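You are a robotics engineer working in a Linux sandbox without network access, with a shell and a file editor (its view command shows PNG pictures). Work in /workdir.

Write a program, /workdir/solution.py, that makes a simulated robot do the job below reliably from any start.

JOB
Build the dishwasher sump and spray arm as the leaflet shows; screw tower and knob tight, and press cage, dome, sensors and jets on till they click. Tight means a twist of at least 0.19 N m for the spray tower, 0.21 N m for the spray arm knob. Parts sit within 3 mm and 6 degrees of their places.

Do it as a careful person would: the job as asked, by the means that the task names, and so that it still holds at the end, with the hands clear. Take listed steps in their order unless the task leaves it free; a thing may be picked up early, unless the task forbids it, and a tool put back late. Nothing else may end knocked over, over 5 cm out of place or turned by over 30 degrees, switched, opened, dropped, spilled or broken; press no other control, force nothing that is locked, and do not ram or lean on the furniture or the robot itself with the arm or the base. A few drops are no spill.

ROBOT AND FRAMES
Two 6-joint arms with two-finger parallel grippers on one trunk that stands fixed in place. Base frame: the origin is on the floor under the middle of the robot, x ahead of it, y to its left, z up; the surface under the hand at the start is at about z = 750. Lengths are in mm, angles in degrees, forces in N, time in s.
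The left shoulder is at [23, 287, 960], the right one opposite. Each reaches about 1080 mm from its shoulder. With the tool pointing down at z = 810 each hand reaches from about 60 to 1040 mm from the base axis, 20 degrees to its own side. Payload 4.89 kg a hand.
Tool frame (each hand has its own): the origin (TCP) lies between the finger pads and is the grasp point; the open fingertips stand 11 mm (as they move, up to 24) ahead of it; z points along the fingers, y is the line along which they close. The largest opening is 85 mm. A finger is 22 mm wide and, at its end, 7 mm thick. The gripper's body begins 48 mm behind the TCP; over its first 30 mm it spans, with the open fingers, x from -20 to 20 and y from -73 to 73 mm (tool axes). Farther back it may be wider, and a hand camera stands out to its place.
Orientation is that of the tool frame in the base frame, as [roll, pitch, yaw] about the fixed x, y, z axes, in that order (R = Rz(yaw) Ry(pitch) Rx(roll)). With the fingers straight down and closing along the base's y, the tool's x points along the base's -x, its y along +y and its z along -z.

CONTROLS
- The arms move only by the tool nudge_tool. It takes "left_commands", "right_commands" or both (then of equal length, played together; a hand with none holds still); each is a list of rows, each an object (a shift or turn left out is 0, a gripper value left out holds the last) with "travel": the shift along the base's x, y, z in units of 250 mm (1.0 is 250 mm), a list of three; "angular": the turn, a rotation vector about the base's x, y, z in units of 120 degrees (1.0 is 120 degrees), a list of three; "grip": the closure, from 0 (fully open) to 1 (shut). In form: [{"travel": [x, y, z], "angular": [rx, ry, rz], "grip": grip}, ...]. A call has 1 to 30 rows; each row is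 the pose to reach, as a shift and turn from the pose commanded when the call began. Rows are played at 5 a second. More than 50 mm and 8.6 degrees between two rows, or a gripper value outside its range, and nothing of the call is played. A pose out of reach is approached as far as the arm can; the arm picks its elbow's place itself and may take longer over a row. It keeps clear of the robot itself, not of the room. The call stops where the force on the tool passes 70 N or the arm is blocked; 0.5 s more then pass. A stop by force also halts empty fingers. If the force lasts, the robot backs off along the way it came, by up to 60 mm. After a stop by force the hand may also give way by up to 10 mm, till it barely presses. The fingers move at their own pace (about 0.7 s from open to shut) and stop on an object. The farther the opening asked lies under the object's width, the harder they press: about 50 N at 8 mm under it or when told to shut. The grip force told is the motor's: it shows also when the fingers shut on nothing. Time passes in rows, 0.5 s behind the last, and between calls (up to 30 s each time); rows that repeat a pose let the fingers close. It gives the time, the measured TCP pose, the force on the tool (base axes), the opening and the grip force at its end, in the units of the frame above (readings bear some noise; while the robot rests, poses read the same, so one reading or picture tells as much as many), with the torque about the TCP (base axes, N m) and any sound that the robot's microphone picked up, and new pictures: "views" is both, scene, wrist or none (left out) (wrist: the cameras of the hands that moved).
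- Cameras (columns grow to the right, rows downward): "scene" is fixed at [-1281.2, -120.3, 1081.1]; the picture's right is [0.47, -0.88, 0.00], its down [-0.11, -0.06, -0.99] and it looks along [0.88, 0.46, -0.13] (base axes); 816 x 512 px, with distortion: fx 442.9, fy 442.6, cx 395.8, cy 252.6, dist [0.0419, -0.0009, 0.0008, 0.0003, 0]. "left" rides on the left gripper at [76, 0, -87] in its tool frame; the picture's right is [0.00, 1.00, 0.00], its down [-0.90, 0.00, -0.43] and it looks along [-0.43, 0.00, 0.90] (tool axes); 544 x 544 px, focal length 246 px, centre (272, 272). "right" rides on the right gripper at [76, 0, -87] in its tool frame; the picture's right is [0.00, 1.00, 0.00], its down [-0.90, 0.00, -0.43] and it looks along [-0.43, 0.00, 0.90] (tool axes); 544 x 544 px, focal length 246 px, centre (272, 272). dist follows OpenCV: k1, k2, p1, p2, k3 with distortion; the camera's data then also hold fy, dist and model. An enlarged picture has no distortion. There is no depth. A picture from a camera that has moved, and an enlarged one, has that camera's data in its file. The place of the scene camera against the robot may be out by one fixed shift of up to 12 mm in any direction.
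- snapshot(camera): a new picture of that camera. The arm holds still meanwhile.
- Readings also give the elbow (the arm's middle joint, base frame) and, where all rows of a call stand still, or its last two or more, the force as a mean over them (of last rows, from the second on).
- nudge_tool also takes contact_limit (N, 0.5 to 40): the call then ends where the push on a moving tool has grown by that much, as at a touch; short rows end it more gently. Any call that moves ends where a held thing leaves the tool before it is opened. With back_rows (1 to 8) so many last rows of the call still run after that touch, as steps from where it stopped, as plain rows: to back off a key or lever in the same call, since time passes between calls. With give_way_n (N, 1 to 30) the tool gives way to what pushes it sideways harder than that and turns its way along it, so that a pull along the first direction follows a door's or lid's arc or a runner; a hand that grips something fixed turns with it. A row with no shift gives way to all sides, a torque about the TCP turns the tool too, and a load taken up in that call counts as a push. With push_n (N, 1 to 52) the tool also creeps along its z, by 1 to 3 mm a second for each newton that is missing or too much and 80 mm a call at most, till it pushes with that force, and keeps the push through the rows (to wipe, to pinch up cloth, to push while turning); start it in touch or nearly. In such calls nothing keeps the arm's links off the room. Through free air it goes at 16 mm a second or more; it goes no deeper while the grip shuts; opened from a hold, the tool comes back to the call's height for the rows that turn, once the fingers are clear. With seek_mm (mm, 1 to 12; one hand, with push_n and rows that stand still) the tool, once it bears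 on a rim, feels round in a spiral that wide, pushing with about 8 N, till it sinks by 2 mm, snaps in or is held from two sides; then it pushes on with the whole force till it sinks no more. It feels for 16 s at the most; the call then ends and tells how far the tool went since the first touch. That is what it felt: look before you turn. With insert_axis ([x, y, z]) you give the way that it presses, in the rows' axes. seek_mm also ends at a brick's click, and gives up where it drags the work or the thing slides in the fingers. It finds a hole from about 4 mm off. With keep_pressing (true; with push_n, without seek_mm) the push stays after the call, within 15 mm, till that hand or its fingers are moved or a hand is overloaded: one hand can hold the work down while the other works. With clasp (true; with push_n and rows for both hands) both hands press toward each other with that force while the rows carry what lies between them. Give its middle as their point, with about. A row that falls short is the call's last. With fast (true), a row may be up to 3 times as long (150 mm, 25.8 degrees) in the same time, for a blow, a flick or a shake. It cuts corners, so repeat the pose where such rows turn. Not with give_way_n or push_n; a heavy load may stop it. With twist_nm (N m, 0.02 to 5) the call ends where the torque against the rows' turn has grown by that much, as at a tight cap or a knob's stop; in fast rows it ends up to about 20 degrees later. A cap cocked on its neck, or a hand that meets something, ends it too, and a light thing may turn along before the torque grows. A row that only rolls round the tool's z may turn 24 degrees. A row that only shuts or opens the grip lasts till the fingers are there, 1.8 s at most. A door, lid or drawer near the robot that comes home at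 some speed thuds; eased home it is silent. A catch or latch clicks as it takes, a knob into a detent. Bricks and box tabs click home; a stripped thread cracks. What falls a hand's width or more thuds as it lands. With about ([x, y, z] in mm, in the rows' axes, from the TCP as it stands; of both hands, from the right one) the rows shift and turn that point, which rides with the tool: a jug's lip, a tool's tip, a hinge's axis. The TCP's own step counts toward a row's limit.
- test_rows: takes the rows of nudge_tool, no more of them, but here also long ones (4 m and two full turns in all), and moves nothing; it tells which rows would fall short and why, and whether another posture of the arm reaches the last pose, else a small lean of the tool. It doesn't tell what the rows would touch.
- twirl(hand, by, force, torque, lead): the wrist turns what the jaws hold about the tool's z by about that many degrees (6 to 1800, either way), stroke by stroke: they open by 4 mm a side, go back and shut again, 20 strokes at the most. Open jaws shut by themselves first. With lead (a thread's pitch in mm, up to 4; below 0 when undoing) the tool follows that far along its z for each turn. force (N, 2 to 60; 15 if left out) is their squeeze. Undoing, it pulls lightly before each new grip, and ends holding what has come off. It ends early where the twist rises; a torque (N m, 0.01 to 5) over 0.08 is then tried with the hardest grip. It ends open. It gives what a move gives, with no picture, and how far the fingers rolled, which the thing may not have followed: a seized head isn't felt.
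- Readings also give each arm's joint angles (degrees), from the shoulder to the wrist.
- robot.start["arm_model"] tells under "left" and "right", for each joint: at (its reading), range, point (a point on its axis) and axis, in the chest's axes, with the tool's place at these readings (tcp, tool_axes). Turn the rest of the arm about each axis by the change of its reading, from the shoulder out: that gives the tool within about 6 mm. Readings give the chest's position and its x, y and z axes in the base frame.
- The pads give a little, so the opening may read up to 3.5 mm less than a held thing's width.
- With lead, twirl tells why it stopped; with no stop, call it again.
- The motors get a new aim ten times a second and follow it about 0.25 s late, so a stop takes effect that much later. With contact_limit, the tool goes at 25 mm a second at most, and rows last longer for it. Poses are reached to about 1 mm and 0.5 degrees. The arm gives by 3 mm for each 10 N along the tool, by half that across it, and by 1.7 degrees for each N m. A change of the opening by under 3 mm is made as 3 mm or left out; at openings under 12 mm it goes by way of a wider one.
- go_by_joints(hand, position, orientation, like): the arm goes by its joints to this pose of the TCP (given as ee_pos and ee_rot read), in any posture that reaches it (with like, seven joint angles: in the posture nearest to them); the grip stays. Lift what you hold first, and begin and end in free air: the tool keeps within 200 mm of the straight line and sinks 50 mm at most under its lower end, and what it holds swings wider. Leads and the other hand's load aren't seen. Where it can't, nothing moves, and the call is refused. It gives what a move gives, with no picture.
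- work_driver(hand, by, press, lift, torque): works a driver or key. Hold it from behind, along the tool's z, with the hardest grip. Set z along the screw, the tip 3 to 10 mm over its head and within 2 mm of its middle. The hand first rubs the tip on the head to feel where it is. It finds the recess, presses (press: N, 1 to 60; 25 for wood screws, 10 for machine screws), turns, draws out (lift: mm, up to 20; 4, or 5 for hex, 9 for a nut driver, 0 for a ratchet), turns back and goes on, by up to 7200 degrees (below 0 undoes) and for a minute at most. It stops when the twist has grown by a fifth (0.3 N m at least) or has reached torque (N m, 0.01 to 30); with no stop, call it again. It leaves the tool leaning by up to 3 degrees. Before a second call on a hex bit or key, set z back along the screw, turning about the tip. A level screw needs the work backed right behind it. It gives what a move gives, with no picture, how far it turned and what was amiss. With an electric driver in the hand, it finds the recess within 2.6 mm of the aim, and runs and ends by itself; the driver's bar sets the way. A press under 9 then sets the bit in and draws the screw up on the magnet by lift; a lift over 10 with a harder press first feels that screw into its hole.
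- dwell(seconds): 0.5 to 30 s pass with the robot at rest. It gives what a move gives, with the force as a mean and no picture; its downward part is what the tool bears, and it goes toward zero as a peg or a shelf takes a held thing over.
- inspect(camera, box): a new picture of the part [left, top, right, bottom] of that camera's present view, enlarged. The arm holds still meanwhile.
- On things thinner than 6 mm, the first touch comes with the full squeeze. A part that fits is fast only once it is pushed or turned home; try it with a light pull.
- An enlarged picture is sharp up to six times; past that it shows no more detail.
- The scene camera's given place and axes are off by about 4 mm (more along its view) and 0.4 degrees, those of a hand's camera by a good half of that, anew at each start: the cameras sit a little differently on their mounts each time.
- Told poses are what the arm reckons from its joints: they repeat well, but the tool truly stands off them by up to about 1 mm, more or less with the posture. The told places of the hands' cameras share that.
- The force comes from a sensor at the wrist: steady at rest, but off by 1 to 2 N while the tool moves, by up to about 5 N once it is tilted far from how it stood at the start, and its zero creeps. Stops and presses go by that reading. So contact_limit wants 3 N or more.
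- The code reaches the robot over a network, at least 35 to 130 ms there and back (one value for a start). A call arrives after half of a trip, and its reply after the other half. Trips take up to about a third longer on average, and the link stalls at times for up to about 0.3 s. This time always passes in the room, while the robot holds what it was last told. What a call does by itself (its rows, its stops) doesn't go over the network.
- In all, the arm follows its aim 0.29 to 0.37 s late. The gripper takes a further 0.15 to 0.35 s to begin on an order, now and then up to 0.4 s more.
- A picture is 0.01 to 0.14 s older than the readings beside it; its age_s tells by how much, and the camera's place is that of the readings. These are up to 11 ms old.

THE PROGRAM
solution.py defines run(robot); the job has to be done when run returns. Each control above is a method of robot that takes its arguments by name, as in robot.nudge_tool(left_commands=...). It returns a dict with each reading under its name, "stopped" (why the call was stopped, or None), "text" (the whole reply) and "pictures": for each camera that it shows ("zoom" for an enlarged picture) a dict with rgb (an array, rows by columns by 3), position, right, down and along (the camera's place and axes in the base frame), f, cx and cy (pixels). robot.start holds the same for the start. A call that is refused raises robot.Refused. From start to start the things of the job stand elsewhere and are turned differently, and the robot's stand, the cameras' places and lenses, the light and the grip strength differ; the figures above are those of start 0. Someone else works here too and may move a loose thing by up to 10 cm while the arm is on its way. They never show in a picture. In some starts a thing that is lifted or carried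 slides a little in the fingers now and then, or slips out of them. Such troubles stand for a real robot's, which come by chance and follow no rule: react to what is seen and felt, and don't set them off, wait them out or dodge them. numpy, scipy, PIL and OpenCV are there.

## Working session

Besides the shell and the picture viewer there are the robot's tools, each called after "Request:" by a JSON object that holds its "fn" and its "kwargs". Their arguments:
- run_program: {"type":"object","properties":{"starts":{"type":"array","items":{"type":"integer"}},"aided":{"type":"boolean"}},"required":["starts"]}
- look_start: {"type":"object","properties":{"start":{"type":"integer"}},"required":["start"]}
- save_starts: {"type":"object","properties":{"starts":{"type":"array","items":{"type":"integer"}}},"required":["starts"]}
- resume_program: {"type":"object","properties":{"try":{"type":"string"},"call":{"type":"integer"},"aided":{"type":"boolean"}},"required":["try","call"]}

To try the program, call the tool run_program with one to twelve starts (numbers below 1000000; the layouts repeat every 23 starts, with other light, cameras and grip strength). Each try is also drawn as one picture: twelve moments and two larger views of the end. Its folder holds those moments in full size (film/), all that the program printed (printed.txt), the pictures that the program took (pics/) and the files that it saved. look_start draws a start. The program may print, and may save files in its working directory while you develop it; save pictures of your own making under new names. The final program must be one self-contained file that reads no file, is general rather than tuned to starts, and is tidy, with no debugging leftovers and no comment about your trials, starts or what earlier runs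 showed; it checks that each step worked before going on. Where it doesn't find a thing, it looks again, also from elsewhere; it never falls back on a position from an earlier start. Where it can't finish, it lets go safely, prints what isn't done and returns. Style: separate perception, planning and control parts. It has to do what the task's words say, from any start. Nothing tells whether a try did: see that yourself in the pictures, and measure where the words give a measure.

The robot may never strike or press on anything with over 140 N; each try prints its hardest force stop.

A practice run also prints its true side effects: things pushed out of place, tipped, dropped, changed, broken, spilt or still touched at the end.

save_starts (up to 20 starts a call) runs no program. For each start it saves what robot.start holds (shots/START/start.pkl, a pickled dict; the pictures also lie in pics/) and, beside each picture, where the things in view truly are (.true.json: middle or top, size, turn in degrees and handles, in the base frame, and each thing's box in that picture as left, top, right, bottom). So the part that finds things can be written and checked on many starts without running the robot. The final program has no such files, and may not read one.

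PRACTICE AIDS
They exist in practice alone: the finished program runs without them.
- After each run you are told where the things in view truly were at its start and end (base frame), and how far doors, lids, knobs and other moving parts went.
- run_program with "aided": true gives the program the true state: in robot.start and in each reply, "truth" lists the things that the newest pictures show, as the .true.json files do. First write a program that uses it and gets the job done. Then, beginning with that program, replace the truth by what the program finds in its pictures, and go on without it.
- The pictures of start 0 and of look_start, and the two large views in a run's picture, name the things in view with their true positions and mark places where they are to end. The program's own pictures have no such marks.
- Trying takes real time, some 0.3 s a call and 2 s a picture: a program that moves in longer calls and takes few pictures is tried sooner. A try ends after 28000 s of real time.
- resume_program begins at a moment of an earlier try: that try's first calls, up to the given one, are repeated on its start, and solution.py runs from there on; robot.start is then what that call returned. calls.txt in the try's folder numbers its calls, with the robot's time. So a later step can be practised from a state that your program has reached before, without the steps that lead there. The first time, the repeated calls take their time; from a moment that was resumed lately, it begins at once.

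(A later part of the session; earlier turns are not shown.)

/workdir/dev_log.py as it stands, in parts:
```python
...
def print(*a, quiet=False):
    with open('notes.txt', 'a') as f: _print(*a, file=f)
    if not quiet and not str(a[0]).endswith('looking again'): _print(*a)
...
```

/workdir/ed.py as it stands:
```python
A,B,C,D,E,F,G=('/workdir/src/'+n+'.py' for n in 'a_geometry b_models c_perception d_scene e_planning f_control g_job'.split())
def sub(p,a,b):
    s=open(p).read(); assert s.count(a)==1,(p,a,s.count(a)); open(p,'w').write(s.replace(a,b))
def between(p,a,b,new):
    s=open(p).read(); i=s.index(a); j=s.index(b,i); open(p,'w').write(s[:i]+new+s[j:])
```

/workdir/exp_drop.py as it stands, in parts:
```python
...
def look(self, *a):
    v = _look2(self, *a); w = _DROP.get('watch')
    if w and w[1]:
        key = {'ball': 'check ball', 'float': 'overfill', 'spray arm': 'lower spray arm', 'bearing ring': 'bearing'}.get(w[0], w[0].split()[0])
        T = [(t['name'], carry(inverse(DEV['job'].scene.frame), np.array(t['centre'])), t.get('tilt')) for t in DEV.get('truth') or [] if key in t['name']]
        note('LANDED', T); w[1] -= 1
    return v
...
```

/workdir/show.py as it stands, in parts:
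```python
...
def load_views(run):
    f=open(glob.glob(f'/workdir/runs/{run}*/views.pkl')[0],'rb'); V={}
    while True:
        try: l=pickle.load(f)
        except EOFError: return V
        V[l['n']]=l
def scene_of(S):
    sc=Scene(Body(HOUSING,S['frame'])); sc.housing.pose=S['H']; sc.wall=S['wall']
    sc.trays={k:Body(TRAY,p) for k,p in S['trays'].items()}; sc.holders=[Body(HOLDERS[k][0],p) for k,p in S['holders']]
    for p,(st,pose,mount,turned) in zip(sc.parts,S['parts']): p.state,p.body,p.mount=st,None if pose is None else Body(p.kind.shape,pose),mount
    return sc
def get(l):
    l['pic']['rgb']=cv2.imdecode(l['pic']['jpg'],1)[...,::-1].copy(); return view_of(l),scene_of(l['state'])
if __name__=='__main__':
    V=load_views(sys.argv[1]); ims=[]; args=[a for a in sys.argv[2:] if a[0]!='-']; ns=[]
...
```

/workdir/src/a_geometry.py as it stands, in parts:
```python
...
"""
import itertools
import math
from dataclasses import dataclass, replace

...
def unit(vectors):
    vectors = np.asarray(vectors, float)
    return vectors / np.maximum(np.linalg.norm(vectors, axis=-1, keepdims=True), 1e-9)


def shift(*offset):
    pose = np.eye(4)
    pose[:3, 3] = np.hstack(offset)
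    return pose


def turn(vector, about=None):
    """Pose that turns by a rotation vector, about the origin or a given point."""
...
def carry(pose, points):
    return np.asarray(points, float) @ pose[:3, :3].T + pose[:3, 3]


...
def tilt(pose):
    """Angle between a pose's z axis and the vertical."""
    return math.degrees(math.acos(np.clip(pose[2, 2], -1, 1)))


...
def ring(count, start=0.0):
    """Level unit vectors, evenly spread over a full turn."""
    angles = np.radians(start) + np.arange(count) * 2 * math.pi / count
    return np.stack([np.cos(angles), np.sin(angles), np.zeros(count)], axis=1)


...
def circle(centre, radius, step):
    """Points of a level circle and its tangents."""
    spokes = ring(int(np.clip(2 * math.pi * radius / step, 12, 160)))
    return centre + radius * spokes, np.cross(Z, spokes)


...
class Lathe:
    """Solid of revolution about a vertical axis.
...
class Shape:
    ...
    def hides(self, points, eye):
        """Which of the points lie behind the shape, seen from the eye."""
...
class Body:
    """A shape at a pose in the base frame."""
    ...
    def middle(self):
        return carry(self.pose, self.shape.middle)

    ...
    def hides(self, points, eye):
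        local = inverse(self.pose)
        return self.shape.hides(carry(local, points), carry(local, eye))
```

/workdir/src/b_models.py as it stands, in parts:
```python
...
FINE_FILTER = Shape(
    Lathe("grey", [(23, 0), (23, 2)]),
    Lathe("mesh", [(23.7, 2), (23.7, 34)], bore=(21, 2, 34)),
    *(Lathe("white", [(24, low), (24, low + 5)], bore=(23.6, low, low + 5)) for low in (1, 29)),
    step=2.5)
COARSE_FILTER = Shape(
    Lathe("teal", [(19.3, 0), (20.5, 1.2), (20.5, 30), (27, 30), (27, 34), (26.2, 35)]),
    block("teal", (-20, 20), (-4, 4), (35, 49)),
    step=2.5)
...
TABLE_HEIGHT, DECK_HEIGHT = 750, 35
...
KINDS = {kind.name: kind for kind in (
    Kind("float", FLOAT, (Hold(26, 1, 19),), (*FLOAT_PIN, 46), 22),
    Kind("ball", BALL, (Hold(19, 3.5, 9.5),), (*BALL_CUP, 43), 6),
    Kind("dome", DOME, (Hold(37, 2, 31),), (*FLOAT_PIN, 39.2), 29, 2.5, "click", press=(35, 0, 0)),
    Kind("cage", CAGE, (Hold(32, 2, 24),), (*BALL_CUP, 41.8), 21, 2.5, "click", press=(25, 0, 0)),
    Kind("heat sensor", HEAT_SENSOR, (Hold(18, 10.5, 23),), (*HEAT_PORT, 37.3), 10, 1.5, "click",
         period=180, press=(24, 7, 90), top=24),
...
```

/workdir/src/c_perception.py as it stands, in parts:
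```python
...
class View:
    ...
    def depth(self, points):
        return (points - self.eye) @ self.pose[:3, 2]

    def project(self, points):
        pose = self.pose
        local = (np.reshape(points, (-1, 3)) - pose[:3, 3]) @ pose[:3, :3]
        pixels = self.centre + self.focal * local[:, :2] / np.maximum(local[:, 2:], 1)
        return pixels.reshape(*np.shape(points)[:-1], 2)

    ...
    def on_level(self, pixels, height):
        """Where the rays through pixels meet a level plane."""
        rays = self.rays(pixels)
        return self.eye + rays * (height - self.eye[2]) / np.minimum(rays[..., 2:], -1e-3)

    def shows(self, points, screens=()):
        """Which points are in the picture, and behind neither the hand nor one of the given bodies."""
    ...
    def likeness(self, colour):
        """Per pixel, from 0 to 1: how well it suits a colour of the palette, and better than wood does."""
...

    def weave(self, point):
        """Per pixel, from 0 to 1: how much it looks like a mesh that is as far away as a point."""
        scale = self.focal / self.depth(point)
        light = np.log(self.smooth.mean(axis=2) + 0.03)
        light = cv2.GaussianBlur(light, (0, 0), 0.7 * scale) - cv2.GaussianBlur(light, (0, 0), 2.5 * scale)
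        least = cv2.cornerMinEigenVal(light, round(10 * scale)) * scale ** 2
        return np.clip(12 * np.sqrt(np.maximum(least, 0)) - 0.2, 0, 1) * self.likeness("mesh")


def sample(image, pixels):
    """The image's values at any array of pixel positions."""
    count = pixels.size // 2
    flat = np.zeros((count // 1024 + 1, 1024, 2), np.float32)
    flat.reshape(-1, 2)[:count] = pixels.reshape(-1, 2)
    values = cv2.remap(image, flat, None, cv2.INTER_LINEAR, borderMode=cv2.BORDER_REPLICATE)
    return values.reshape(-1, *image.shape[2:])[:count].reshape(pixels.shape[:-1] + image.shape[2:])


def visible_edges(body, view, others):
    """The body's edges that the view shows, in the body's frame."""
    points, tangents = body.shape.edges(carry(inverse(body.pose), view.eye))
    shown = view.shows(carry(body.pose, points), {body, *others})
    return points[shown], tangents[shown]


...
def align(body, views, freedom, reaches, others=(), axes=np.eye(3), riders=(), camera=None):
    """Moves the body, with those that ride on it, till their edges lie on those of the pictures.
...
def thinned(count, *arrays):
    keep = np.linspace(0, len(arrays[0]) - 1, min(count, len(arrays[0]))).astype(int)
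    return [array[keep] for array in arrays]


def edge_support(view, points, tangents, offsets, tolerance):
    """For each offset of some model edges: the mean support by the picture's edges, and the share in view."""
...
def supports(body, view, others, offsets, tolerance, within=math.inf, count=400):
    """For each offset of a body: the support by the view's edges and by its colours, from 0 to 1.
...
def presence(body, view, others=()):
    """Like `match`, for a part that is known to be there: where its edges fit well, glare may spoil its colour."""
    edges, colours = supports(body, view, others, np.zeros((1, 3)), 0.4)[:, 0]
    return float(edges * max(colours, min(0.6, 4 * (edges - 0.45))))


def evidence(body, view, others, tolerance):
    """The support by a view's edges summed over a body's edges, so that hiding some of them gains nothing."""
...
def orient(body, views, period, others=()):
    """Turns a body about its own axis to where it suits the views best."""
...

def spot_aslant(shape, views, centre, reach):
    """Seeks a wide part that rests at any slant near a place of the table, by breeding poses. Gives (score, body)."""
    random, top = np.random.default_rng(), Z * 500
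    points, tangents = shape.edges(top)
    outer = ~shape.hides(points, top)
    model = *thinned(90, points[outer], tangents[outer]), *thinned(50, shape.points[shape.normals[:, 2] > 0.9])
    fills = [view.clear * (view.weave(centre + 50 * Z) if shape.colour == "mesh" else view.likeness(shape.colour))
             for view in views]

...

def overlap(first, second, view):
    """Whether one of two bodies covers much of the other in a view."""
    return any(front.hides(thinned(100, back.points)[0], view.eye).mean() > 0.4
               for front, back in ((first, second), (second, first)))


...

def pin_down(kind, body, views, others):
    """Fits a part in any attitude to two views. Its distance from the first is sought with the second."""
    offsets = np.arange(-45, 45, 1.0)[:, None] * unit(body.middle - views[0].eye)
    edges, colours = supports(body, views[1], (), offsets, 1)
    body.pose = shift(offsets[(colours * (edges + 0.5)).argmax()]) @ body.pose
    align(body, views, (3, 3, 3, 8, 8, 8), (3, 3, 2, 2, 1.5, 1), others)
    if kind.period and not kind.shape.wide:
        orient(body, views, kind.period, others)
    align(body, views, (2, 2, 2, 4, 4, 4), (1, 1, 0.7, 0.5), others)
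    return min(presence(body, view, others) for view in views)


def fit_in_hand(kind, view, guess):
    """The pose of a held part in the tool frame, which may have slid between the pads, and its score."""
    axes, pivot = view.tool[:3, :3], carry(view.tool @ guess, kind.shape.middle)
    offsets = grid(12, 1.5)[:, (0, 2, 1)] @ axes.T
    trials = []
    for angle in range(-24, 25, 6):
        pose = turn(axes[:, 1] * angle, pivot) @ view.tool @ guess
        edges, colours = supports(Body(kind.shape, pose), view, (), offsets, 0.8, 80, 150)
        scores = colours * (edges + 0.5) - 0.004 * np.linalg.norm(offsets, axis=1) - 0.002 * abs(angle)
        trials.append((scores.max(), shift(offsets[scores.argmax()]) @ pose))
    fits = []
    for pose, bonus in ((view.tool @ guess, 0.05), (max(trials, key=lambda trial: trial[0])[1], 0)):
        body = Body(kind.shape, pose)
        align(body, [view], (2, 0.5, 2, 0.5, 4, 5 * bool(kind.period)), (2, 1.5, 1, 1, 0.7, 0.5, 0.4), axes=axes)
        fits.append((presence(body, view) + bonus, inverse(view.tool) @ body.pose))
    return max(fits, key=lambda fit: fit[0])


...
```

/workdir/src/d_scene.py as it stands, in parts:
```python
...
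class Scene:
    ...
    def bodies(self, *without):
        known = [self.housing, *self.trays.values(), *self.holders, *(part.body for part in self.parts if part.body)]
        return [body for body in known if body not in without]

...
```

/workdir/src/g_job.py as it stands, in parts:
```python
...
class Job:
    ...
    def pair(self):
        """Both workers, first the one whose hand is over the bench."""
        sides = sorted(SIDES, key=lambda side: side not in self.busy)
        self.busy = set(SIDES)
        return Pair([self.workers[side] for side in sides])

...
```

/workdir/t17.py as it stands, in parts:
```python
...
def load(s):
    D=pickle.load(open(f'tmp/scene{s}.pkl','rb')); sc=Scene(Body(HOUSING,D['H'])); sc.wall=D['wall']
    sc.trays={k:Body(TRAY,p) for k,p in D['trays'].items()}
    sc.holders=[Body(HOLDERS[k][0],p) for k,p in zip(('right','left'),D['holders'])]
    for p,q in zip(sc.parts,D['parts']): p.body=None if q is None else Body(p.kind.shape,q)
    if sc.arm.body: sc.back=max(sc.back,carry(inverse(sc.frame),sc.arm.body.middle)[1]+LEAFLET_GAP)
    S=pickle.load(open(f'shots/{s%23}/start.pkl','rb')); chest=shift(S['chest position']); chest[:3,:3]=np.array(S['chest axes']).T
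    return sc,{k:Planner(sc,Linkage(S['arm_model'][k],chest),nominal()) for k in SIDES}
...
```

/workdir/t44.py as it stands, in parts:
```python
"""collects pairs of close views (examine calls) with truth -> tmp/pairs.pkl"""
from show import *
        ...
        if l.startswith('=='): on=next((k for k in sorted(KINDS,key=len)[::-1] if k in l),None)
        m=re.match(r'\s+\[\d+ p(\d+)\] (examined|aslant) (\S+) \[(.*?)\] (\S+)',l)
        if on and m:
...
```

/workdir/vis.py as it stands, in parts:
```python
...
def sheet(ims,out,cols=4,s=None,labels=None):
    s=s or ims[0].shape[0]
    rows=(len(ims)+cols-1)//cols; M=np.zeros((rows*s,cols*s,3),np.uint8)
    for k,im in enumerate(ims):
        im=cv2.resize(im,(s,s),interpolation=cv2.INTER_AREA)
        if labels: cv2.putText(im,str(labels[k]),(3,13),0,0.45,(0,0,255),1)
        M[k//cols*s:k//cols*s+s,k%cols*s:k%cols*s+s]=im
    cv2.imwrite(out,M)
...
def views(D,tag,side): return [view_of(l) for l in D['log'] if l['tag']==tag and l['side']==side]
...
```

View /workdir/tmp/o.png

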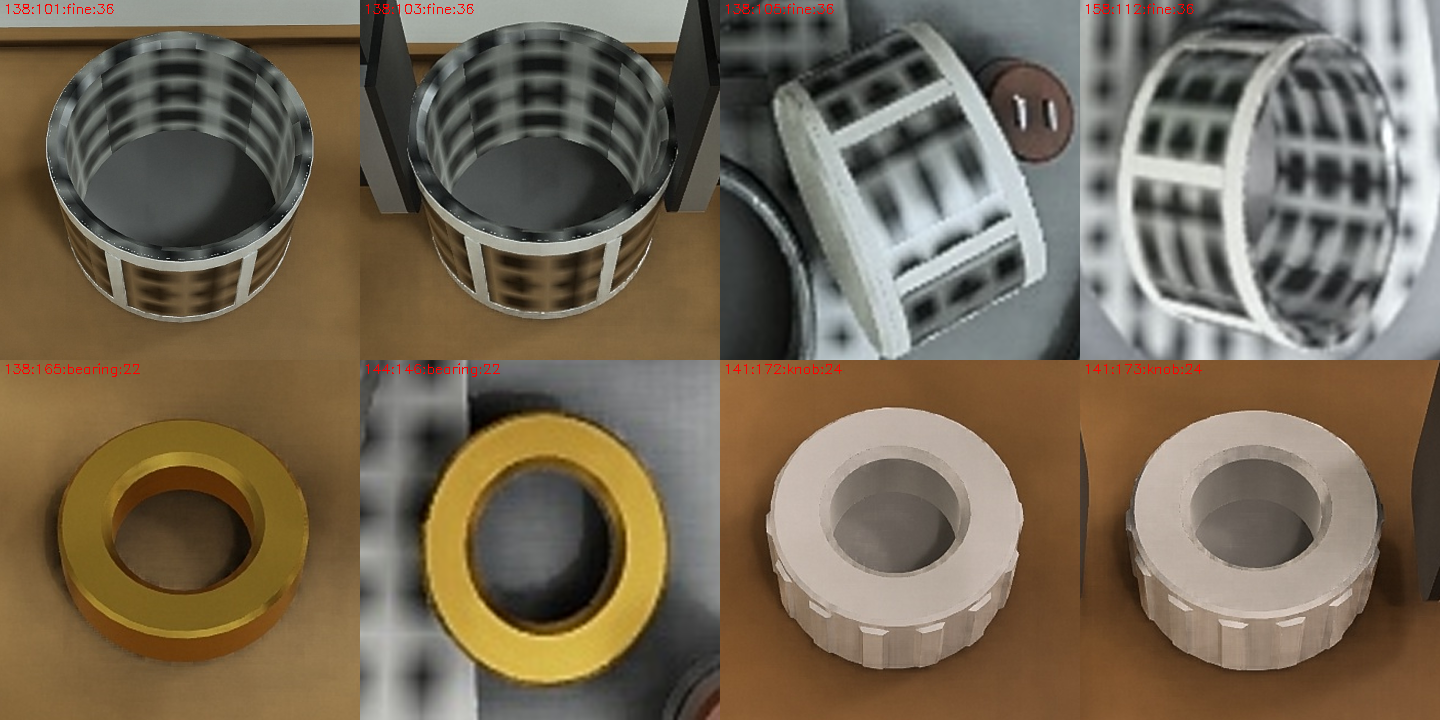

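```bash
cd /workdir; export OMP_NUM_THREADS=1 OPENBLAS_NUM_THREADS=1; cp -r src tmp/src_1230; cat > t46.py <<'E'
from show import *
import functools,time
@functools.cache
def aspects(shape):
    """How a shape looks from all round: the directions, and for each some edges, their tangents, faces and their colours."""
    heights = np.linspace(-1, 1, 140)[:, None]
    directions = np.sqrt(1 - heights ** 2) * np.vstack([ring(1, 137.5 * index) for index in range(140)]) + heights * Z
    looks = []
    for eye in shape.middle + directions * (200 + shape.reach):
        points, tangents = shape.edges(eye)
        shown = ~shape.hides(points, eye)
        faces, colours = thinned(200, *(array[(shape.normals * unit(eye - shape.points)).sum(axis=1) > 0.3] for array in (shape.points, shape.colours)))
        clear = ~shape.hides(faces, eye)
        ie=np.linspace(0,shown.sum()-1,80).astype(int); jf=np.linspace(0,max(clear.sum()-1,0),40).astype(int)
        if not clear.any(): clear[:]=True
        looks.append((points[shown][ie] - shape.middle, tangents[shown][ie], faces[clear][jf] - shape.middle, colours[clear][jf], shown.sum()))
    return directions, *map(np.array, zip(*looks))

def breed(shape, views, centre, reach, others=(), restarts=12, power=0.5, seed=0):
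    random = np.random.default_rng(seed)
    directions, edges, tangents, faces, colours, lengths = aspects(shape)
    names = sorted(set(shape.colours)); layers=np.searchsorted(names,colours)
    fills = [np.dstack([view.clear * (view.weave(centre + 50 * Z) if name == "mesh" else view.likeness(name)) for name in names]+[view.clear*0]).astype(np.float32) for view in views]
    def rate(turns, places, tolerance):
        back = turns.inv(); axes=back.as_matrix(); score=1
        for view, fill in zip(views, fills):
            index = (back.apply(view.eye - places) @ directions.T).argmax(axis=1)
            px=view.project(faces[index] @ axes + places[:, None])
            tint = np.take_along_axis(sample(fill[...,:4] if fill.shape[2]>4 else fill, px), layers[index][..., None], 2).mean(axis=(1, 2))
            e=edge_support(view, edges[index] @ axes, tangents[index] @ axes, places, tolerance)[0]
            score = score * tint * np.maximum(e + 0.3, 0) * (lengths[index]/lengths.max())**power
        return score
    coarse=min(8,shape.radius/6+0.5)
    places = centre + random.uniform((-reach, -reach, 4), (reach, reach, 100), (200000, 3))
    tint=np.prod([sample(cv2.GaussianBlur(fill[...,names.index(shape.colour)],(0,0),0.3*min(shape.radius,30)*view.focal/view.depth(centre+40*Z)),view.project(places))*view.shows(places) for view,fill in zip(views,fills)],axis=0)
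    pool=places; found=[]
    for _ in range(restarts):
        places=pool[random.choice(len(pool),2000,p=(tint**2+1e-12)/(tint**2+1e-12).sum())]; turns=Rotation.random(2000,random_state=random)
        for tolerance in np.geomspace(coarse, coarse/3, 12):
            parents = np.repeat(np.argsort(-rate(turns, places, tolerance))[:20], 20)
            noise = random.normal(0, tolerance, (400, 6)) * (np.arange(400) % 20 > 0)[:, None]
            turns = turns[parents] * Rotation.from_rotvec(noise[:, :3] / np.ptp(shape.points, axis=0)[[1, 0, 0]].clip(50 if shape.wide else 0) * 1.5)
            places = places[parents] + noise[:, 3:]
        pose=shift(places[0]); pose[:3,:3]=turns[0].as_matrix(); body=Body(shape,pose@shift(-shape.middle))
        align(body, views, (5, 5, 5, 8, 8, 8), (4, 3, 3, 2, 1.5, 1, 1, 0.7) if shape.wide else (2,2,1.5,1,1,.7), others)
        found.append((rate(Rotation.from_matrix([body.pose[:3, :3]]), body.middle[None], 0.5)[0], body))
    return sorted(found, key=lambda pair: -pair[0])
def prep(o):
    vs=[get(l)[0] for l in o['views']]; sc=scene_of(o['views'][1]['state'])
    p=min((p for p in sc.parts if p.kind.name==o['kind']),key=lambda p:np.linalg.norm(p.body.middle-o['c']) if p.body else 50)
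    return vs,sc,p
if __name__=='__main__':
    P=pickle.load(open('tmp/pairs.pkl','rb')); cnt={}
    for i,o in enumerate(P):
        if o['what']!='examined' or KINDS[o['kind']].shape.wide: continue
        cnt[o['kind']]=cnt.get(o['kind'],0)+1
        if o['kind']=='heat sensor' and cnt[o['kind']]%8: continue
        if i%2!=int(sys.argv[1]): continue
        vs,sc,p=prep(o); others=sc.bodies(p.body); t0=time.time(); t=o['true']
        F=breed(p.kind.shape,vs,np.array([*o['c'][:2],sc.table]),25,others,8)
        s,b=F[0]
        print(i,o['run'][4:],o['n'],o['kind'],'old %.2f/%d'%(o['score'],o['tilt']),'true',t and (t['tilt'],round(float(np.linalg.norm(b.middle-t['centre'])))),'new %.2f'%min(presence(b,v,others) for v in vs),' '.join('%.2f/%d'%(s,tilt(b.pose)) for s,b in F[:5]),'%.0fs'%(time.time()-t0),flush=True)
E
(timeout 550 python3 t46.py 0 > tmp/a.txt 2>&1 & timeout 550 python3 t46.py 1 > tmp/b.txt 2>&1; wait); cat tmp/a.txt tmp/b.txt | sort -k4,4 -k1,1n
```

```text
85 start146 56 cage old 0.60/109 true (72, 2) new 0.65 0.66/71 0.66/109 0.66/109 0.65/109 0.60/109 2s
86 start146 63 cage old 0.72/90 true (90, 1) new 0.75 0.85/90 0.84/90 0.84/90 0.83/90 0.82/96 2s
73 start144 124 coarse filter old 0.21/82 true (77, 18) new 0.13 0.17/147 0.14/140 0.14/164 0.13/157 0.12/129 2s
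74 start144 127 coarse filter old 0.22/82 true (77, 14) new 0.18 0.15/149 0.15/156 0.14/113 0.14/153 0.13/162 2s
75 start144 131 coarse filter old 0.22/82 true (77, 17) new 0.14 0.15/145 0.15/155 0.14/123 0.12/126 0.11/15 2s
76 start144 134 coarse filter old 0.13/84 true (77, 17) new 0.14 0.13/154 0.12/126 0.12/124 0.10/115 0.10/158 2s
77 start144 140 coarse filter old 0.20/107 true (77, 14) new 0.19 0.15/151 0.15/26 0.15/162 0.14/160 0.12/147 2s
90 start146 158 coarse filter old 0.29/113 true (148, 1) new 0.56 0.61/150 0.61/150 0.60/147 0.55/150 0.53/150 2s
91 start146 170 coarse filter old 0.30/87 true (77, 1) new 0.38 0.30/79 0.20/19 0.19/21 0.18/16 0.14/126 2s
92 start146 175 coarse filter old 0.34/85 true (77, 6) new 0.14 0.17/22 0.16/10 0.16/12 0.15/27 0.15/121 2s
93 start146 181 coarse filter old 0.31/85 true (77, 15) new 0.18 0.18/149 0.18/120 0.14/17 0.14/15 0.12/130 2s
94 start146 187 coarse filter old 0.40/81 true (77, 1) new 0.52 0.76/76 0.63/76 0.15/25 0.15/134 0.12/129 2s
48 start141 105 diverter disc old 0.14/10 true (121, 1) new 0.74 0.67/120 0.67/120 0.67/120 0.53/120 0.53/120 2s
49 start141 108 diverter disc old 0.17/0 true (121, 1) new 0.74 0.67/120 0.67/120 0.56/120 0.54/120 0.53/120 3s
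50 start141 112 diverter disc old 0.77/120 true (121, 2) new 0.76 0.58/120 0.54/120 0.53/120 0.53/120 0.52/120 2s
51 start141 115 diverter disc old 0.77/120 true (121, 1) new 0.76 0.61/120 0.57/120 0.57/120 0.55/120 0.53/120 2s
52 start141 118 diverter disc old 0.78/120 true (121, 1) new 0.77 0.61/120 0.61/120 0.57/120 0.56/120 0.55/120 2s
57 start142 91 diverter disc old 0.74/120 true (121, 1) new 0.73 0.71/120 0.69/120 0.68/120 0.68/120 0.67/120 2s
58 start142 96 diverter disc old 0.70/121 true (121, 0) new 0.70 0.75/121 0.64/121 0.64/121 0.63/121 0.62/121 2s
59 start142 101 diverter disc old 0.77/120 true (121, 0) new 0.76 0.76/120 0.76/120 0.68/120 0.66/120 0.65/120 2s
60 start142 107 diverter disc old 0.11/89 true (121, 184) new 0.13 0.15/88 0.15/89 0.15/89 0.14/89 0.14/89 2s
61 start142 110 diverter disc old 0.09/93 true (121, 204) new 0.03 0.13/54 0.13/88 0.12/88 0.12/89 0.12/88 2s
83 start146 35 dome old 0.65/115 true (116, 2) new 0.66 0.72/115 0.71/115 0.71/115 0.70/115 0.68/115 2s
84 start146 42 dome old 0.91/0 true (0, 5) new 0.53 0.68/171 0.66/170 0.62/170 0.62/170 0.59/169 2s
111 start155 58 dome old 0.65/89 true (90, 1) new 0.65 0.61/89 0.59/89 0.59/89 0.43/67 0.42/89 2s
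124 start158 33 dome old 0.82/0 true (0, 4) new 0.55 0.70/172 0.70/172 0.68/172 0.66/7 0.62/172 2s
34 start138 120 fine filter old 0.12/171 true (94, 334) new 0.16 0.21/162 0.20/164 0.20/162 0.17/161 0.16/160 3s
35 start138 123 fine filter old 0.12/171 true (94, 339) new 0.11 0.20/156 0.20/163 0.19/155 0.19/162 0.16/170 3s
115 start155 162 fine filter old 0.16/96 true (31, 236) new 0.34 0.38/160 0.36/158 0.36/151 0.33/152 0.33/152 3s
116 start155 165 fine filter old 0.23/10 true (31, 239) new 0.28 0.46/156 0.44/161 0.38/153 0.37/153 0.35/153 3s
117 start155 179 fine filter old 0.16/78 true (31, 448) new 0.07 0.09/150 0.08/144 0.08/155 0.07/140 0.06/170 3s
127 start158 120 fine filter old 0.26/8 true (48, 232) new 0.39 0.41/167 0.39/163 0.37/162 0.34/162 0.34/161 3s
128 start158 123 fine filter old 0.39/169 true (48, 232) new 0.35 0.40/165 0.39/162 0.39/163 0.39/163 0.38/163 3s
129 start158 126 fine filter old 0.25/5 true (48, 231) new 0.28 0.33/162 0.30/165 0.29/162 0.28/163 0.27/157 3s
130 start158 129 fine filter old 0.34/171 true (48, 233) new 0.20 0.30/160 0.29/168 0.29/160 0.28/169 0.27/163 3s
131 start158 132 fine filter old 0.31/9 true (48, 231) new 0.27 0.39/162 0.39/162 0.38/162 0.38/160 0.37/160 3s
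78 start145 22 float old 0.83/0 true (0, 1) new 0.84 1.19/0 1.18/0 1.18/0 1.17/6 1.15/6 2s
8 start110 49 heat sensor old 0.58/89 true (90, 2) new 0.53 0.51/89 0.49/89 0.49/90 0.47/90 0.45/89 3s
16 start96 50 heat sensor old 0.45/91 true (90, 3) new 0.43 0.51/90 0.40/91 0.40/90 0.40/91 0.39/90 2s
24 start126 44 heat sensor old 0.60/89 true (90, 3) new 0.58 0.66/90 0.65/89 0.62/90 0.62/90 0.62/90 2s
33 start138 59 heat sensor old 0.59/89 true (90, 3) new 0.58 0.62/90 0.62/90 0.61/90 0.60/89 0.60/89 3s
72 start144 55 heat sensor old 0.54/89 true (90, 3) new 0.53 0.52/89 0.51/89 0.50/89 0.49/89 0.12/36 2s
105 start154 66 heat sensor old 0.63/179 true (180, 3) new 0.62 0.45/179 0.41/177 0.39/178 0.39/178 0.39/179 2s
95 start146 202 orange jet old 0.77/0 true None new 0.60 0.67/176 0.67/176 0.67/176 0.67/176 0.66/176 2s
6 start103 84 tower old 0.41/109 true (109, 1) new 0.34 0.43/109 0.43/108 0.43/109 0.40/109 0.11/57 3s
26 start126 100 tower old 0.53/109 true (109, 1) new 0.43 0.51/109 0.50/109 0.48/110 0.13/59 0.12/64 2s
62 start142 121 tower old 0.18/0 true (16, 1) new 0.53 0.68/16 0.62/16 0.61/16 0.59/16 0.57/16 2s
63 start142 124 tower old 0.18/0 true (16, 1) new 0.52 0.71/16 0.68/16 0.66/16 0.65/16 0.64/16 2s
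64 start142 129 tower old 0.16/0 true (16, 1) new 0.50 0.68/16 0.67/16 0.66/16 0.62/16 0.62/16 2s
89 start146 131 tower old 0.58/108 true (109, 1) new 0.57 0.65/108 0.65/108 0.63/108 0.62/108 0.62/108 2s
108 start154 82 turbidity sensor old 0.51/90 true (90, 0) new 0.51 0.38/90 0.37/90 0.37/90 0.37/90 0.36/90 3s
```

```bash
cd /workdir; export OMP_NUM_THREADS=1 OPENBLAS_NUM_THREADS=1; cat > t47.py <<'E'
from t46 import *
def crop(v,b,others=(),h=1.3):
    c=v.project(b.middle); h=h*b.shape.reach*v.focal/v.depth(b.middle); s=370/(2*h)
    M=np.array([[-s,0,185+s*c[0]],[0,-s,185+s*c[1]]]); im=cv2.warpAffine(v.rgb[...,::-1],M,(370,370),flags=cv2.INTER_CUBIC)
    p,t=visible_edges(b,v,others)
    for u,w in v.project(carry(b.pose,p))@M[:,:2].T+M[:,2]: cv2.circle(im,(int(u*16),int(w*16)),14,(255,0,255),-1,cv2.LINE_AA,4)
    return im
def true_fit(shape,vs,t,others=()):
    best=None
    for yaw in range(0,360,15):
      for spin in (range(0,180,20) if shape is COARSE_FILTER else (0,)):
        b=Body(shape,shift(t['centre'])@turn(Z*yaw)@turn(Y*t['tilt'])@turn(Z*spin)@shift(-shape.middle)); s=sum(evidence(b,v,(),1) for v in vs)
        if not best or s>best[0]: best=(s,b)
    b=best[1]; align(b,vs,(2,2,2,4,4,4),(2,2,1.5,1,1,.7)); return b
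if __name__=='__main__':
    P=pickle.load(open('tmp/pairs.pkl','rb')); ims=[]
    for i in (73,93):
        o=P[i]; vs,sc,p=prep(o); b=true_fit(p.kind.shape,vs,o['true'])
        for v in vs: ims.append(crop(v,b)); print(supports(b,v,(),np.zeros((1,3)),.4).ravel(),tilt(b.pose))
    for r,n in (('037_start138',101),('037_start138',105),('037_start158',112),('037_start155',139)):
        l=load_views(r)[n]; v,sc=get(l); t=[t for t in l['truth'] if 'fine' in t['name']][0]; b=true_fit(FINE_FILTER,[v],t); ims.append(crop(v,b)); print(supports(b,v,(),np.zeros((1,3)),.4).ravel(),tilt(b.pose))
    sheet(ims,'tmp/o.png',4,370)
E
timeout 300 python3 t47.py
```

```text
[0.84 0.77] 76.6032556676797
[0.76 0.76] 76.6032556676797
[0.78 0.78] 76.6432456748701
[0.72 0.75] 76.6432456748701
[0.78 0.77] 0.3765774132096624
[0.54 0.81] 94.44898978645149
[0.64 0.92] 47.577527859707494
[0.44 0.84] 31.5879631477896
```

View /workdir/tmp/o.png

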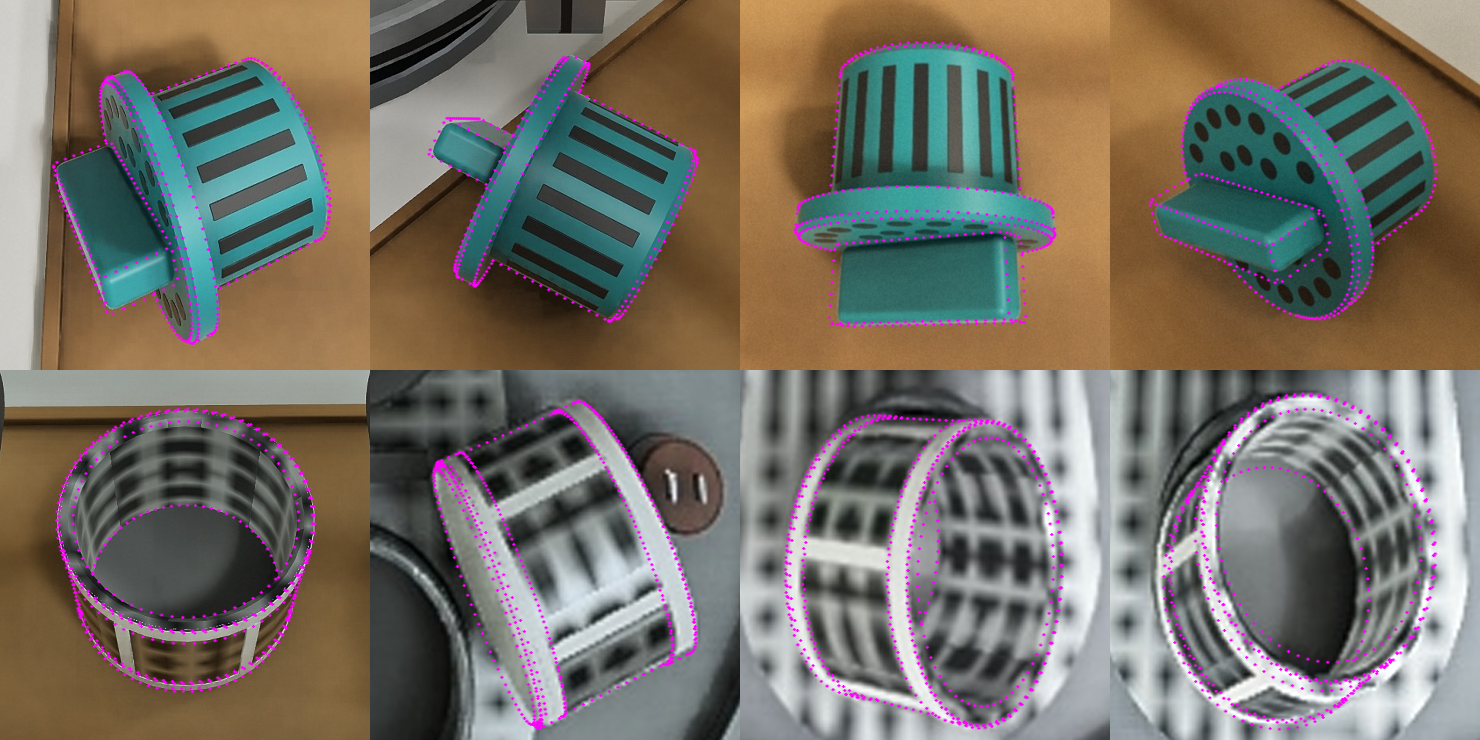

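```bash
cd /workdir; export OMP_NUM_THREADS=1 OPENBLAS_NUM_THREADS=1; python3 - <<'E'
from ed import *
sub(A,'''import itertools
import math
''','''import functools
import itertools
import math
''')
between(C,'def spot_aslant(','def overlap(','''@functools.cache
def aspects(shape):
    """How a shape looks from all round, about its middle.

    Gives the directions and, for each: edges, their tangents, faces, their colours, and points beside its outline.
    """
    heights = np.linspace(-0.99, 0.99, 140)[:, None]
    directions = np.sqrt(1 - heights ** 2) * np.vstack([ring(1, 137.5 * row) for row in range(140)]) + heights * Z
    looks = []
    for eye in shape.middle + directions * (200 + shape.reach):
        edges, tangents = shape.edges(eye)
        edges, tangents = (array[~shape.hides(edges, eye)] for array in (edges, tangents))
        facing = (shape.normals * unit(eye - shape.points)).sum(axis=1) > 0
        faces, colours = thinned(200, shape.points[facing], shape.colours[facing])
        faces, colours = (array[~shape.hides(faces, eye)] for array in (faces, colours))
        across = unit(np.cross(tangents, edges - eye)) * min(shape.radius / 5, 5)
        beside = np.vstack([edges + across, edges - across])
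        beside = beside[~shape.hides(beside + unit(beside - eye) * 2 * shape.reach, eye)]
        looks.append([array[np.linspace(0, len(array) - 1, count).astype(int)] for array, count in (
            (edges - shape.middle, 80), (tangents, 80), (faces - shape.middle, 40), (colours, 40),
            (beside - shape.middle, 40))])
    return directions, *map(np.array, zip(*looks))


def rate_poses(shape, view, turns, places, tolerance):
    """How well a view suits each of many turns of a shape, with its middle at as many places."""
    directions, *looks = aspects(shape)
    nearest = (turns.inv().apply(view.eye - places) @ directions.T).argmax(axis=1)
    edges, tangents, faces, colours, beside = (look[nearest] for look in looks)
    axes = turns.inv().as_matrix()
    faces, beside = (view.project(points @ axes + places[:, None]) for points in (faces, beside))
    inside = sum(sample(view.fill(colour), faces) * (colours == colour) for colour in np.unique(shape.colours))
    return inside.mean(axis=1) * (1 - 0.7 * sample(view.fill(shape.colour), beside).mean(axis=1)) \\
        * np.maximum(edge_support(view, edges @ axes, tangents @ axes, places, tolerance)[0] + 0.3, 0)


def spot_anyhow(shape, views, centre, reach, tries):
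    """Seeks a part that rests in any attitude over a place of the table, by breeding poses. Gives bodies."""
    random, found = np.random.default_rng(), []
    pool = centre + random.uniform((-reach, -reach, 4), (reach, reach, 115), (200000, 3))
    blurs = [0.3 * min(shape.radius, 30) * view.focal / view.depth(centre + 40 * Z) for view in views]
    odds = 1e-12 + np.prod([sample(cv2.GaussianBlur(view.fill(shape.colour), (0, 0), blur), view.project(pool))
                            * view.shows(pool) for view, blur in zip(views, blurs)], axis=0).astype(float) ** 2
    levers = np.ptp(shape.points, axis=0)[[1, 0, 0]].clip(50 * shape.wide)
    for _ in range(tries):
        turns, places = Rotation.random(2000), random.choice(pool, 2000, p=odds / odds.sum())
        for tolerance in np.geomspace(1, 0.3, 12) * min(8, shape.radius / 6 + 0.5):
            rates = np.prod([rate_poses(shape, view, turns, places, tolerance) for view in views], axis=0)
            parents = np.repeat(np.argsort(-rates)[:20], 20)
            noise = random.normal(0, tolerance, (400, 6)) * (np.arange(400) % 20 > 0)[:, None]
            turns = turns[parents] * Rotation.from_rotvec(1.5 * noise[:, :3] / levers)
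            places = places[parents] + noise[:, 3:]
        found.append(Body(shape, shift(places[0]) @ turn(turns[0].as_rotvec(degrees=True)) @ shift(-shape.middle)))
    return found


def pin_down(kind, body, views, others):
    """Fits a part in any attitude to some views; tells how much speaks for it there."""
    align(body, views, (5, 5, 5, 8, 8, 8), (4, 3, 3, 2, 1.5, 1) if kind.shape.wide else (2, 2, 1.5, 1), others)
    if kind.period and not kind.shape.wide:
        orient(body, views, kind.period, others)
    align(body, views, (2, 2, 2, 4, 4, 4), (1, 1, 0.7, 0.5), others)
    return merit(body, views, others)


def merit(body, views, others):
    """How much speaks for a body at its pose, to compare it with other poses."""
    return np.prod([max(0, evidence(body, view, others, 0.4)) * supports(body, view, others, np.zeros((1, 3)), 0.4)[1, 0]
                    for view in views]) ** (1 / len(views))


''')
between(C,'''def pin_down(kind, body, views, others):
    """Fits a part in any attitude to two views.''','def fit_in_hand(','')
between(C,'    def weave(self, point):','def sample(','''    def fill(self, colour):
        """Like `likeness`, but nil where the hand is in the way; a mesh has to show its weave too."""
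        if ("fill", colour) not in self.maps:
            fill = self.clear * self.likeness(colour)
            if colour == "mesh":
                scale = self.focal / self.depth(self.on_level(np.array(self.clear.shape) / 2, TABLE_HEIGHT + 50))
                light = np.log(self.smooth.mean(axis=2) + 0.03)
                light = cv2.GaussianBlur(light, (0, 0), 0.7 * scale) - cv2.GaussianBlur(light, (0, 0), 2.5 * scale)
                least = cv2.cornerMinEigenVal(light, round(10 * scale)) * scale ** 2
                fill *= np.clip(12 * np.sqrt(np.maximum(least, 0)) - 0.2, 0, 1)
            self.maps["fill", colour] = fill
        return self.maps["fill", colour]


''')
sub(B,'''    Lathe("grey", [(23, 0), (23, 2)]),
''','''    Lathe("white", [(23, 0), (23, 1.6)]),
    Lathe("grey", [(23, 1.6), (23, 2)]),
''')
E
cat > t48.py <<'E'
from show import *
import time
def prep(o):
    vs=[get(l)[0] for l in o['views']]; sc=scene_of(o['views'][1]['state'])
    p=min((p for p in sc.parts if p.kind.name==o['kind']),key=lambda p:np.linalg.norm(p.body.middle-o['c']) if p.body else 50)
    return vs,sc,p
if __name__=='__main__':
    P=pickle.load(open('tmp/pairs.pkl','rb')); cnt={}; k=0
    for i,o in enumerate(P):
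        cnt[o['kind']]=cnt.get(o['kind'],0)+1
        if o['kind'] in('heat sensor',) and cnt[o['kind']]%12 or o['kind'] in('diverter disc','spray arm','tower') and o['what']=='examined' and cnt[o['kind']]%4: continue
        if len(sys.argv)>2 and not any(a in o['kind'] for a in sys.argv[2:]): continue
        k+=1
        if k%2!=int(sys.argv[1]): continue
        vs,sc,p=prep(o); others=sc.bodies(p.body); t0=time.time(); t=o['true']; kind=p.kind
        c=np.array([*o['c'][:2],sc.table]) if o['what']=='examined' else vs[0].on_level((272,272),sc.table+50)-50*Z
        F=spot_anyhow(kind.shape,vs,c,25 if o['what']=='examined' else 110,8 if o['what']=='examined' else 24)
        F=sorted(((pin_down(kind,b,vs,others),b) for b in F),key=lambda f:-f[0]); b=F[0][1]
        fl=Body(b.shape,b.pose@turn(X*180,b.shape.middle)); mf=pin_down(kind,fl,vs,others)
        print(i,o['run'][9:],o['n'],o['kind'][:6],o['what'][:2],'old %.2f/%d'%(o['score'],o['tilt']),'true',t and (t['tilt'],round(float(np.linalg.norm(b.middle-t['centre'])))),'new %.2f'%min(presence(b,v,others) for v in vs),' '.join('%.0f/%d'%(s,tilt(b.pose)) for s,b in F[:4]),'flip %.0f/%d'%(mf,tilt(fl.pose)),'%.0fs'%(time.time()-t0),flush=True)
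E
(timeout 570 python3 t48.py 0 > tmp/a.txt 2>&1 & timeout 570 python3 t48.py 1 > tmp/b.txt 2>&1; wait); cat tmp/a.txt tmp/b.txt | sort -k4,5 -k1,1n
```

```text
85 146 56 cage ex old 0.60/109 true (72, 2) new 0.66 78/71 78/71 77/71 77/71 flip 67/109 3s
86 146 63 cage ex old 0.72/90 true (90, 1) new 0.77 99/90 97/90 97/90 96/90 flip 67/89 3s
73 144 124 coarse ex old 0.21/82 true (77, 5) new 0.14 10/158 8/163 8/161 5/158 flip 0/20 8s
74 144 127 coarse ex old 0.22/82 true (77, 14) new 0.15 11/153 10/162 3/153 0/151 flip 0/21 9s
75 144 131 coarse ex old 0.22/82 true (77, 24) new 0.25 28/156 14/155 11/158 9/159 flip 0/24 7s
76 144 134 coarse ex old 0.13/84 true (77, 23) new 0.15 10/159 6/159 3/157 0/154 flip 0/21 7s
77 144 140 coarse ex old 0.20/107 true (77, 17) new 0.20 20/154 17/156 16/156 12/154 flip 0/23 7s
90 146 158 coarse ex old 0.29/113 true (148, 1) new 0.62 129/147 124/150 123/150 123/150 flip 0/34 6s
91 146 170 coarse ex old 0.30/87 true (77, 6) new 0.22 23/122 16/126 12/128 11/129 flip 0/58 6s
92 146 175 coarse ex old 0.34/85 true (77, 7) new 0.22 24/121 16/129 15/134 10/124 flip 0/58 7s
93 146 181 coarse ex old 0.31/85 true (77, 7) new 0.21 21/119 20/152 19/151 17/131 flip 0/62 6s
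94 146 187 coarse ex old 0.40/81 true (77, 6) new 0.21 22/123 16/135 12/128 12/125 flip 0/55 6s
51 141 115 divert ex old 0.77/120 true (121, 1) new 0.76 97/120 97/120 97/120 97/120 flip 0/59 10s
59 142 101 divert ex old 0.77/120 true (121, 0) new 0.76 103/120 103/120 103/120 102/120 flip 0/58 11s
83 146 35 dome ex old 0.65/115 true (116, 2) new 0.67 128/116 125/115 124/115 124/115 flip 84/64 4s
84 146 42 dome ex old 0.91/0 true (0, 2) new 0.83 109/1 108/1 108/1 107/1 flip 96/178 3s
111 155 58 dome ex old 0.65/89 true (90, 1) new 0.64 111/89 111/89 110/89 110/89 flip 76/87 3s
124 158 33 dome ex old 0.82/0 true (0, 1) new 0.83 116/0 116/0 115/0 115/0 flip 106/178 3s
34 138 120 fine f ex old 0.12/171 true (94, 310) new 0.11 0/168 0/172 0/170 0/173 flip 0/10 6s
35 138 123 fine f ex old 0.12/171 true (94, 309) new 0.10 0/172 0/165 0/173 0/171 flip 0/8 6s
115 155 162 fine f ex old 0.16/96 true (31, 216) new 0.18 2/134 0/139 0/100 0/129 flip 0/44 4s
116 155 165 fine f ex old 0.23/10 true (31, 215) new 0.18 22/130 20/118 11/99 0/130 flip 0/49 4s
117 155 179 fine f ex old 0.16/78 true (31, 433) new 0.16 21/98 0/100 0/121 0/121 flip 0/81 4s
127 158 120 fine f ex old 0.26/8 true (48, 233) new 0.23 41/89 36/90 23/90 6/165 flip 0/92 4s
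128 158 123 fine f ex old 0.39/169 true (48, 238) new 0.26 32/95 18/90 15/96 3/91 flip 33/83 4s
129 158 126 fine f ex old 0.25/5 true (48, 229) new 0.21 27/130 0/130 0/9 0/91 flip 9/49 4s
130 158 129 fine f ex old 0.34/171 true (48, 239) new 0.20 15/88 1/5 0/6 0/8 flip 8/89 4s
131 158 132 fine f ex old 0.31/9 true (48, 230) new 0.20 23/132 0/92 0/87 0/118 flip 2/47 4s
78 145 22 float ex old 0.83/0 true (0, 1) new 0.84 113/0 113/0 112/0 98/179 flip 98/179 3s
12 113 49 heat s ex old 0.53/89 true (90, 2) new 0.52 107/89 106/89 106/89 105/89 flip 0/95 8s
24 126 44 heat s ex old 0.60/89 true (90, 3) new 0.58 123/89 122/89 121/89 120/89 flip 0/91 8s
53 142 42 heat s ex old 0.54/91 true (90, 3) new 0.54 116/91 115/91 115/90 111/90 flip 5/89 7s
105 154 66 heat s ex old 0.63/179 true (180, 3) new 0.61 109/178 107/179 105/179 101/179 flip 16/4 5s
95 146 202 orange ex old 0.77/0 true None new 0.67 60/3 60/3 60/3 60/3 flip 52/177 2s
46 141 88 screen as old 0.78/17 true (17, 2) new 0.68 284/17 261/163 77/26 64/144 flip 33/161 11s
55 142 74 screen as old 0.32/38 true (39, 191) new 0.67 111/59 107/70 79/67 74/65 flip 0/117 9s
66 143 99 screen as old 0.38/16 true (17, 70) new 0.40 48/97 45/96 25/100 25/100 flip 0/82 9s
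109 154 100 screen as old 0.35/13 true (15, 80) new 0.41 47/95 40/81 40/98 39/98 flip 0/81 8s
47 141 91 screen ex old 0.66/16 true (17, 2) new 0.67 289/16 288/16 266/163 266/163 flip 29/158 6s
56 142 77 screen ex old 0.62/38 true (39, 11) new 0.57 210/141 210/141 209/141 209/141 flip 0/39 4s
67 143 102 screen ex old 0.62/16 true (17, 1) new 0.61 236/16 236/16 219/163 219/163 flip 25/165 4s
110 154 103 screen ex old 0.61/14 true (15, 1) new 0.61 253/14 253/14 252/14 224/166 flip 38/164 3s
114 155 112 screen ex old 0.61/15 true (18, 10) new 0.69 247/162 247/162 247/162 247/162 flip 0/19 4s
36 138 187 spray  as old 0.40/22 true (157, 148) new 0.37 263/78 243/77 243/75 240/76 flip 205/103 16s
43 140 138 spray  as old 0.42/45 true (0, 304) new 0.44 274/77 266/94 242/74 219/80 flip 220/99 12s
68 143 156 spray  as old 0.37/41 true (0, 153) new 0.31 294/75 248/73 193/74 177/73 flip 160/107 15s
69 143 164 spray  as old 0.38/62 true (0, 137) new 0.34 219/76 207/76 176/75 157/91 flip 161/100 15s
70 143 172 spray  as old 0.35/45 true (0, 228) new 0.28 287/77 200/104 193/76 175/77 flip 241/106 14s
81 145 142 spray  as old 0.40/44 true (0, 181) new 0.35 319/75 267/76 234/107 234/78 flip 176/106 14s
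82 145 150 spray  as old 0.39/46 true (0, 180) new 0.33 263/77 258/77 246/74 222/79 flip 169/106 14s
96 146 213 spray  as old 0.45/12 true (160, 89) new 0.28 214/76 183/76 161/75 143/75 flip 158/104 11s
118 155 200 spray  as old 0.45/14 true (165, 118) new 0.23 115/72 89/74 83/78 55/75 flip 77/107 12s
132 158 177 spray  as old 0.26/16 true (31, 310) new 0.27 180/70 170/103 149/101 132/80 flip 172/105 12s
39 138 196 spray  ex old 0.56/20 true (157, 8) new 0.63 353/149 323/148 305/149 300/145 flip 632/21 9s
99 146 222 spray  ex old 0.48/6 true (160, 4) new 0.59 246/167 242/167 241/168 239/168 flip 466/11 4s
119 155 203 spray  ex old 0.50/14 true (165, 12) new 0.53 528/14 490/15 320/165 311/165 flip 268/165 5s
123 155 215 spray  ex old 0.50/14 true (165, 13) new 0.51 525/14 289/165 289/165 289/165 flip 273/165 4s
63 142 124 tower ex old 0.18/0 true (16, 1) new 0.52 178/16 178/16 177/16 177/16 flip 0/162 4s
108 154 82 turbid ex old 0.51/90 true (90, 0) new 0.52 84/90 84/90 84/90 84/90 flip 0/86 6s
```

```bash
cd /workdir; export OMP_NUM_THREADS=1 OPENBLAS_NUM_THREADS=1; cat > t49.py <<'E'
from t48 import *
from t47 import true_fit,crop
P=pickle.load(open('tmp/pairs.pkl','rb')); ims=[]
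for i in (73,93):
    o=P[i]; vs,sc,p=prep(o); sh=p.kind.shape; b=true_fit(sh,vs,o['true'])
    f=spot_anyhow(sh,vs,np.array([*o['c'][:2],sc.table]),25,1)[0]
    for name,x in(('true',b),('found',f)):
        print(name,[[round(float(rate_poses(sh,v,Rotation.from_matrix([x.pose[:3,:3]]),x.middle[None],tol)[0]),2) for v in vs] for tol in (5,3,1.5,.7)])
    R=Rotation.from_matrix([b.pose[:3,:3]])
    for dev in (10,20,30):
        T=R*Rotation.from_rotvec(unit(np.random.randn(200,3))*np.radians(dev)); pl=b.middle+np.random.randn(200,3)*dev/6
        print(dev,[np.median(np.prod([rate_poses(sh,v,T,pl,tol) for v in vs],axis=0)**.5).round(2) for tol in (5,3,1.5,.7)])
    ims+=[crop(v,f) for v in vs]
sheet(ims,'tmp/o.png',4,370)
E
timeout 300 python3 t49.py
```

```text
true [[0.34, 0.38], [0.49, 0.5], [0.56, 0.56], [0.6, 0.58]]
found [[0.5, 0.53], [0.48, 0.5], [0.48, 0.5], [0.49, 0.48]]
10 [np.float64(0.31), np.float64(0.4), np.float64(0.4), np.float64(0.34)]
20 [np.float64(0.23), np.float64(0.25), np.float64(0.21), np.float64(0.19)]
30 [np.float64(0.19), np.float64(0.16), np.float64(0.14), np.float64(0.13)]
true [[0.42, 0.64], [0.63, 0.72], [0.7, 0.77], [0.74, 0.78]]
found [[0.6, 0.79], [0.55, 0.76], [0.48, 0.66], [0.38, 0.56]]
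10 [np.float64(0.42), np.float64(0.52), np.float64(0.49), np.float64(0.42)]
20 [np.float64(0.31), np.float64(0.33), np.float64(0.28), np.float64(0.24)]
30 [np.float64(0.27), np.float64(0.25), np.float64(0.2), np.float64(0.17)]
```

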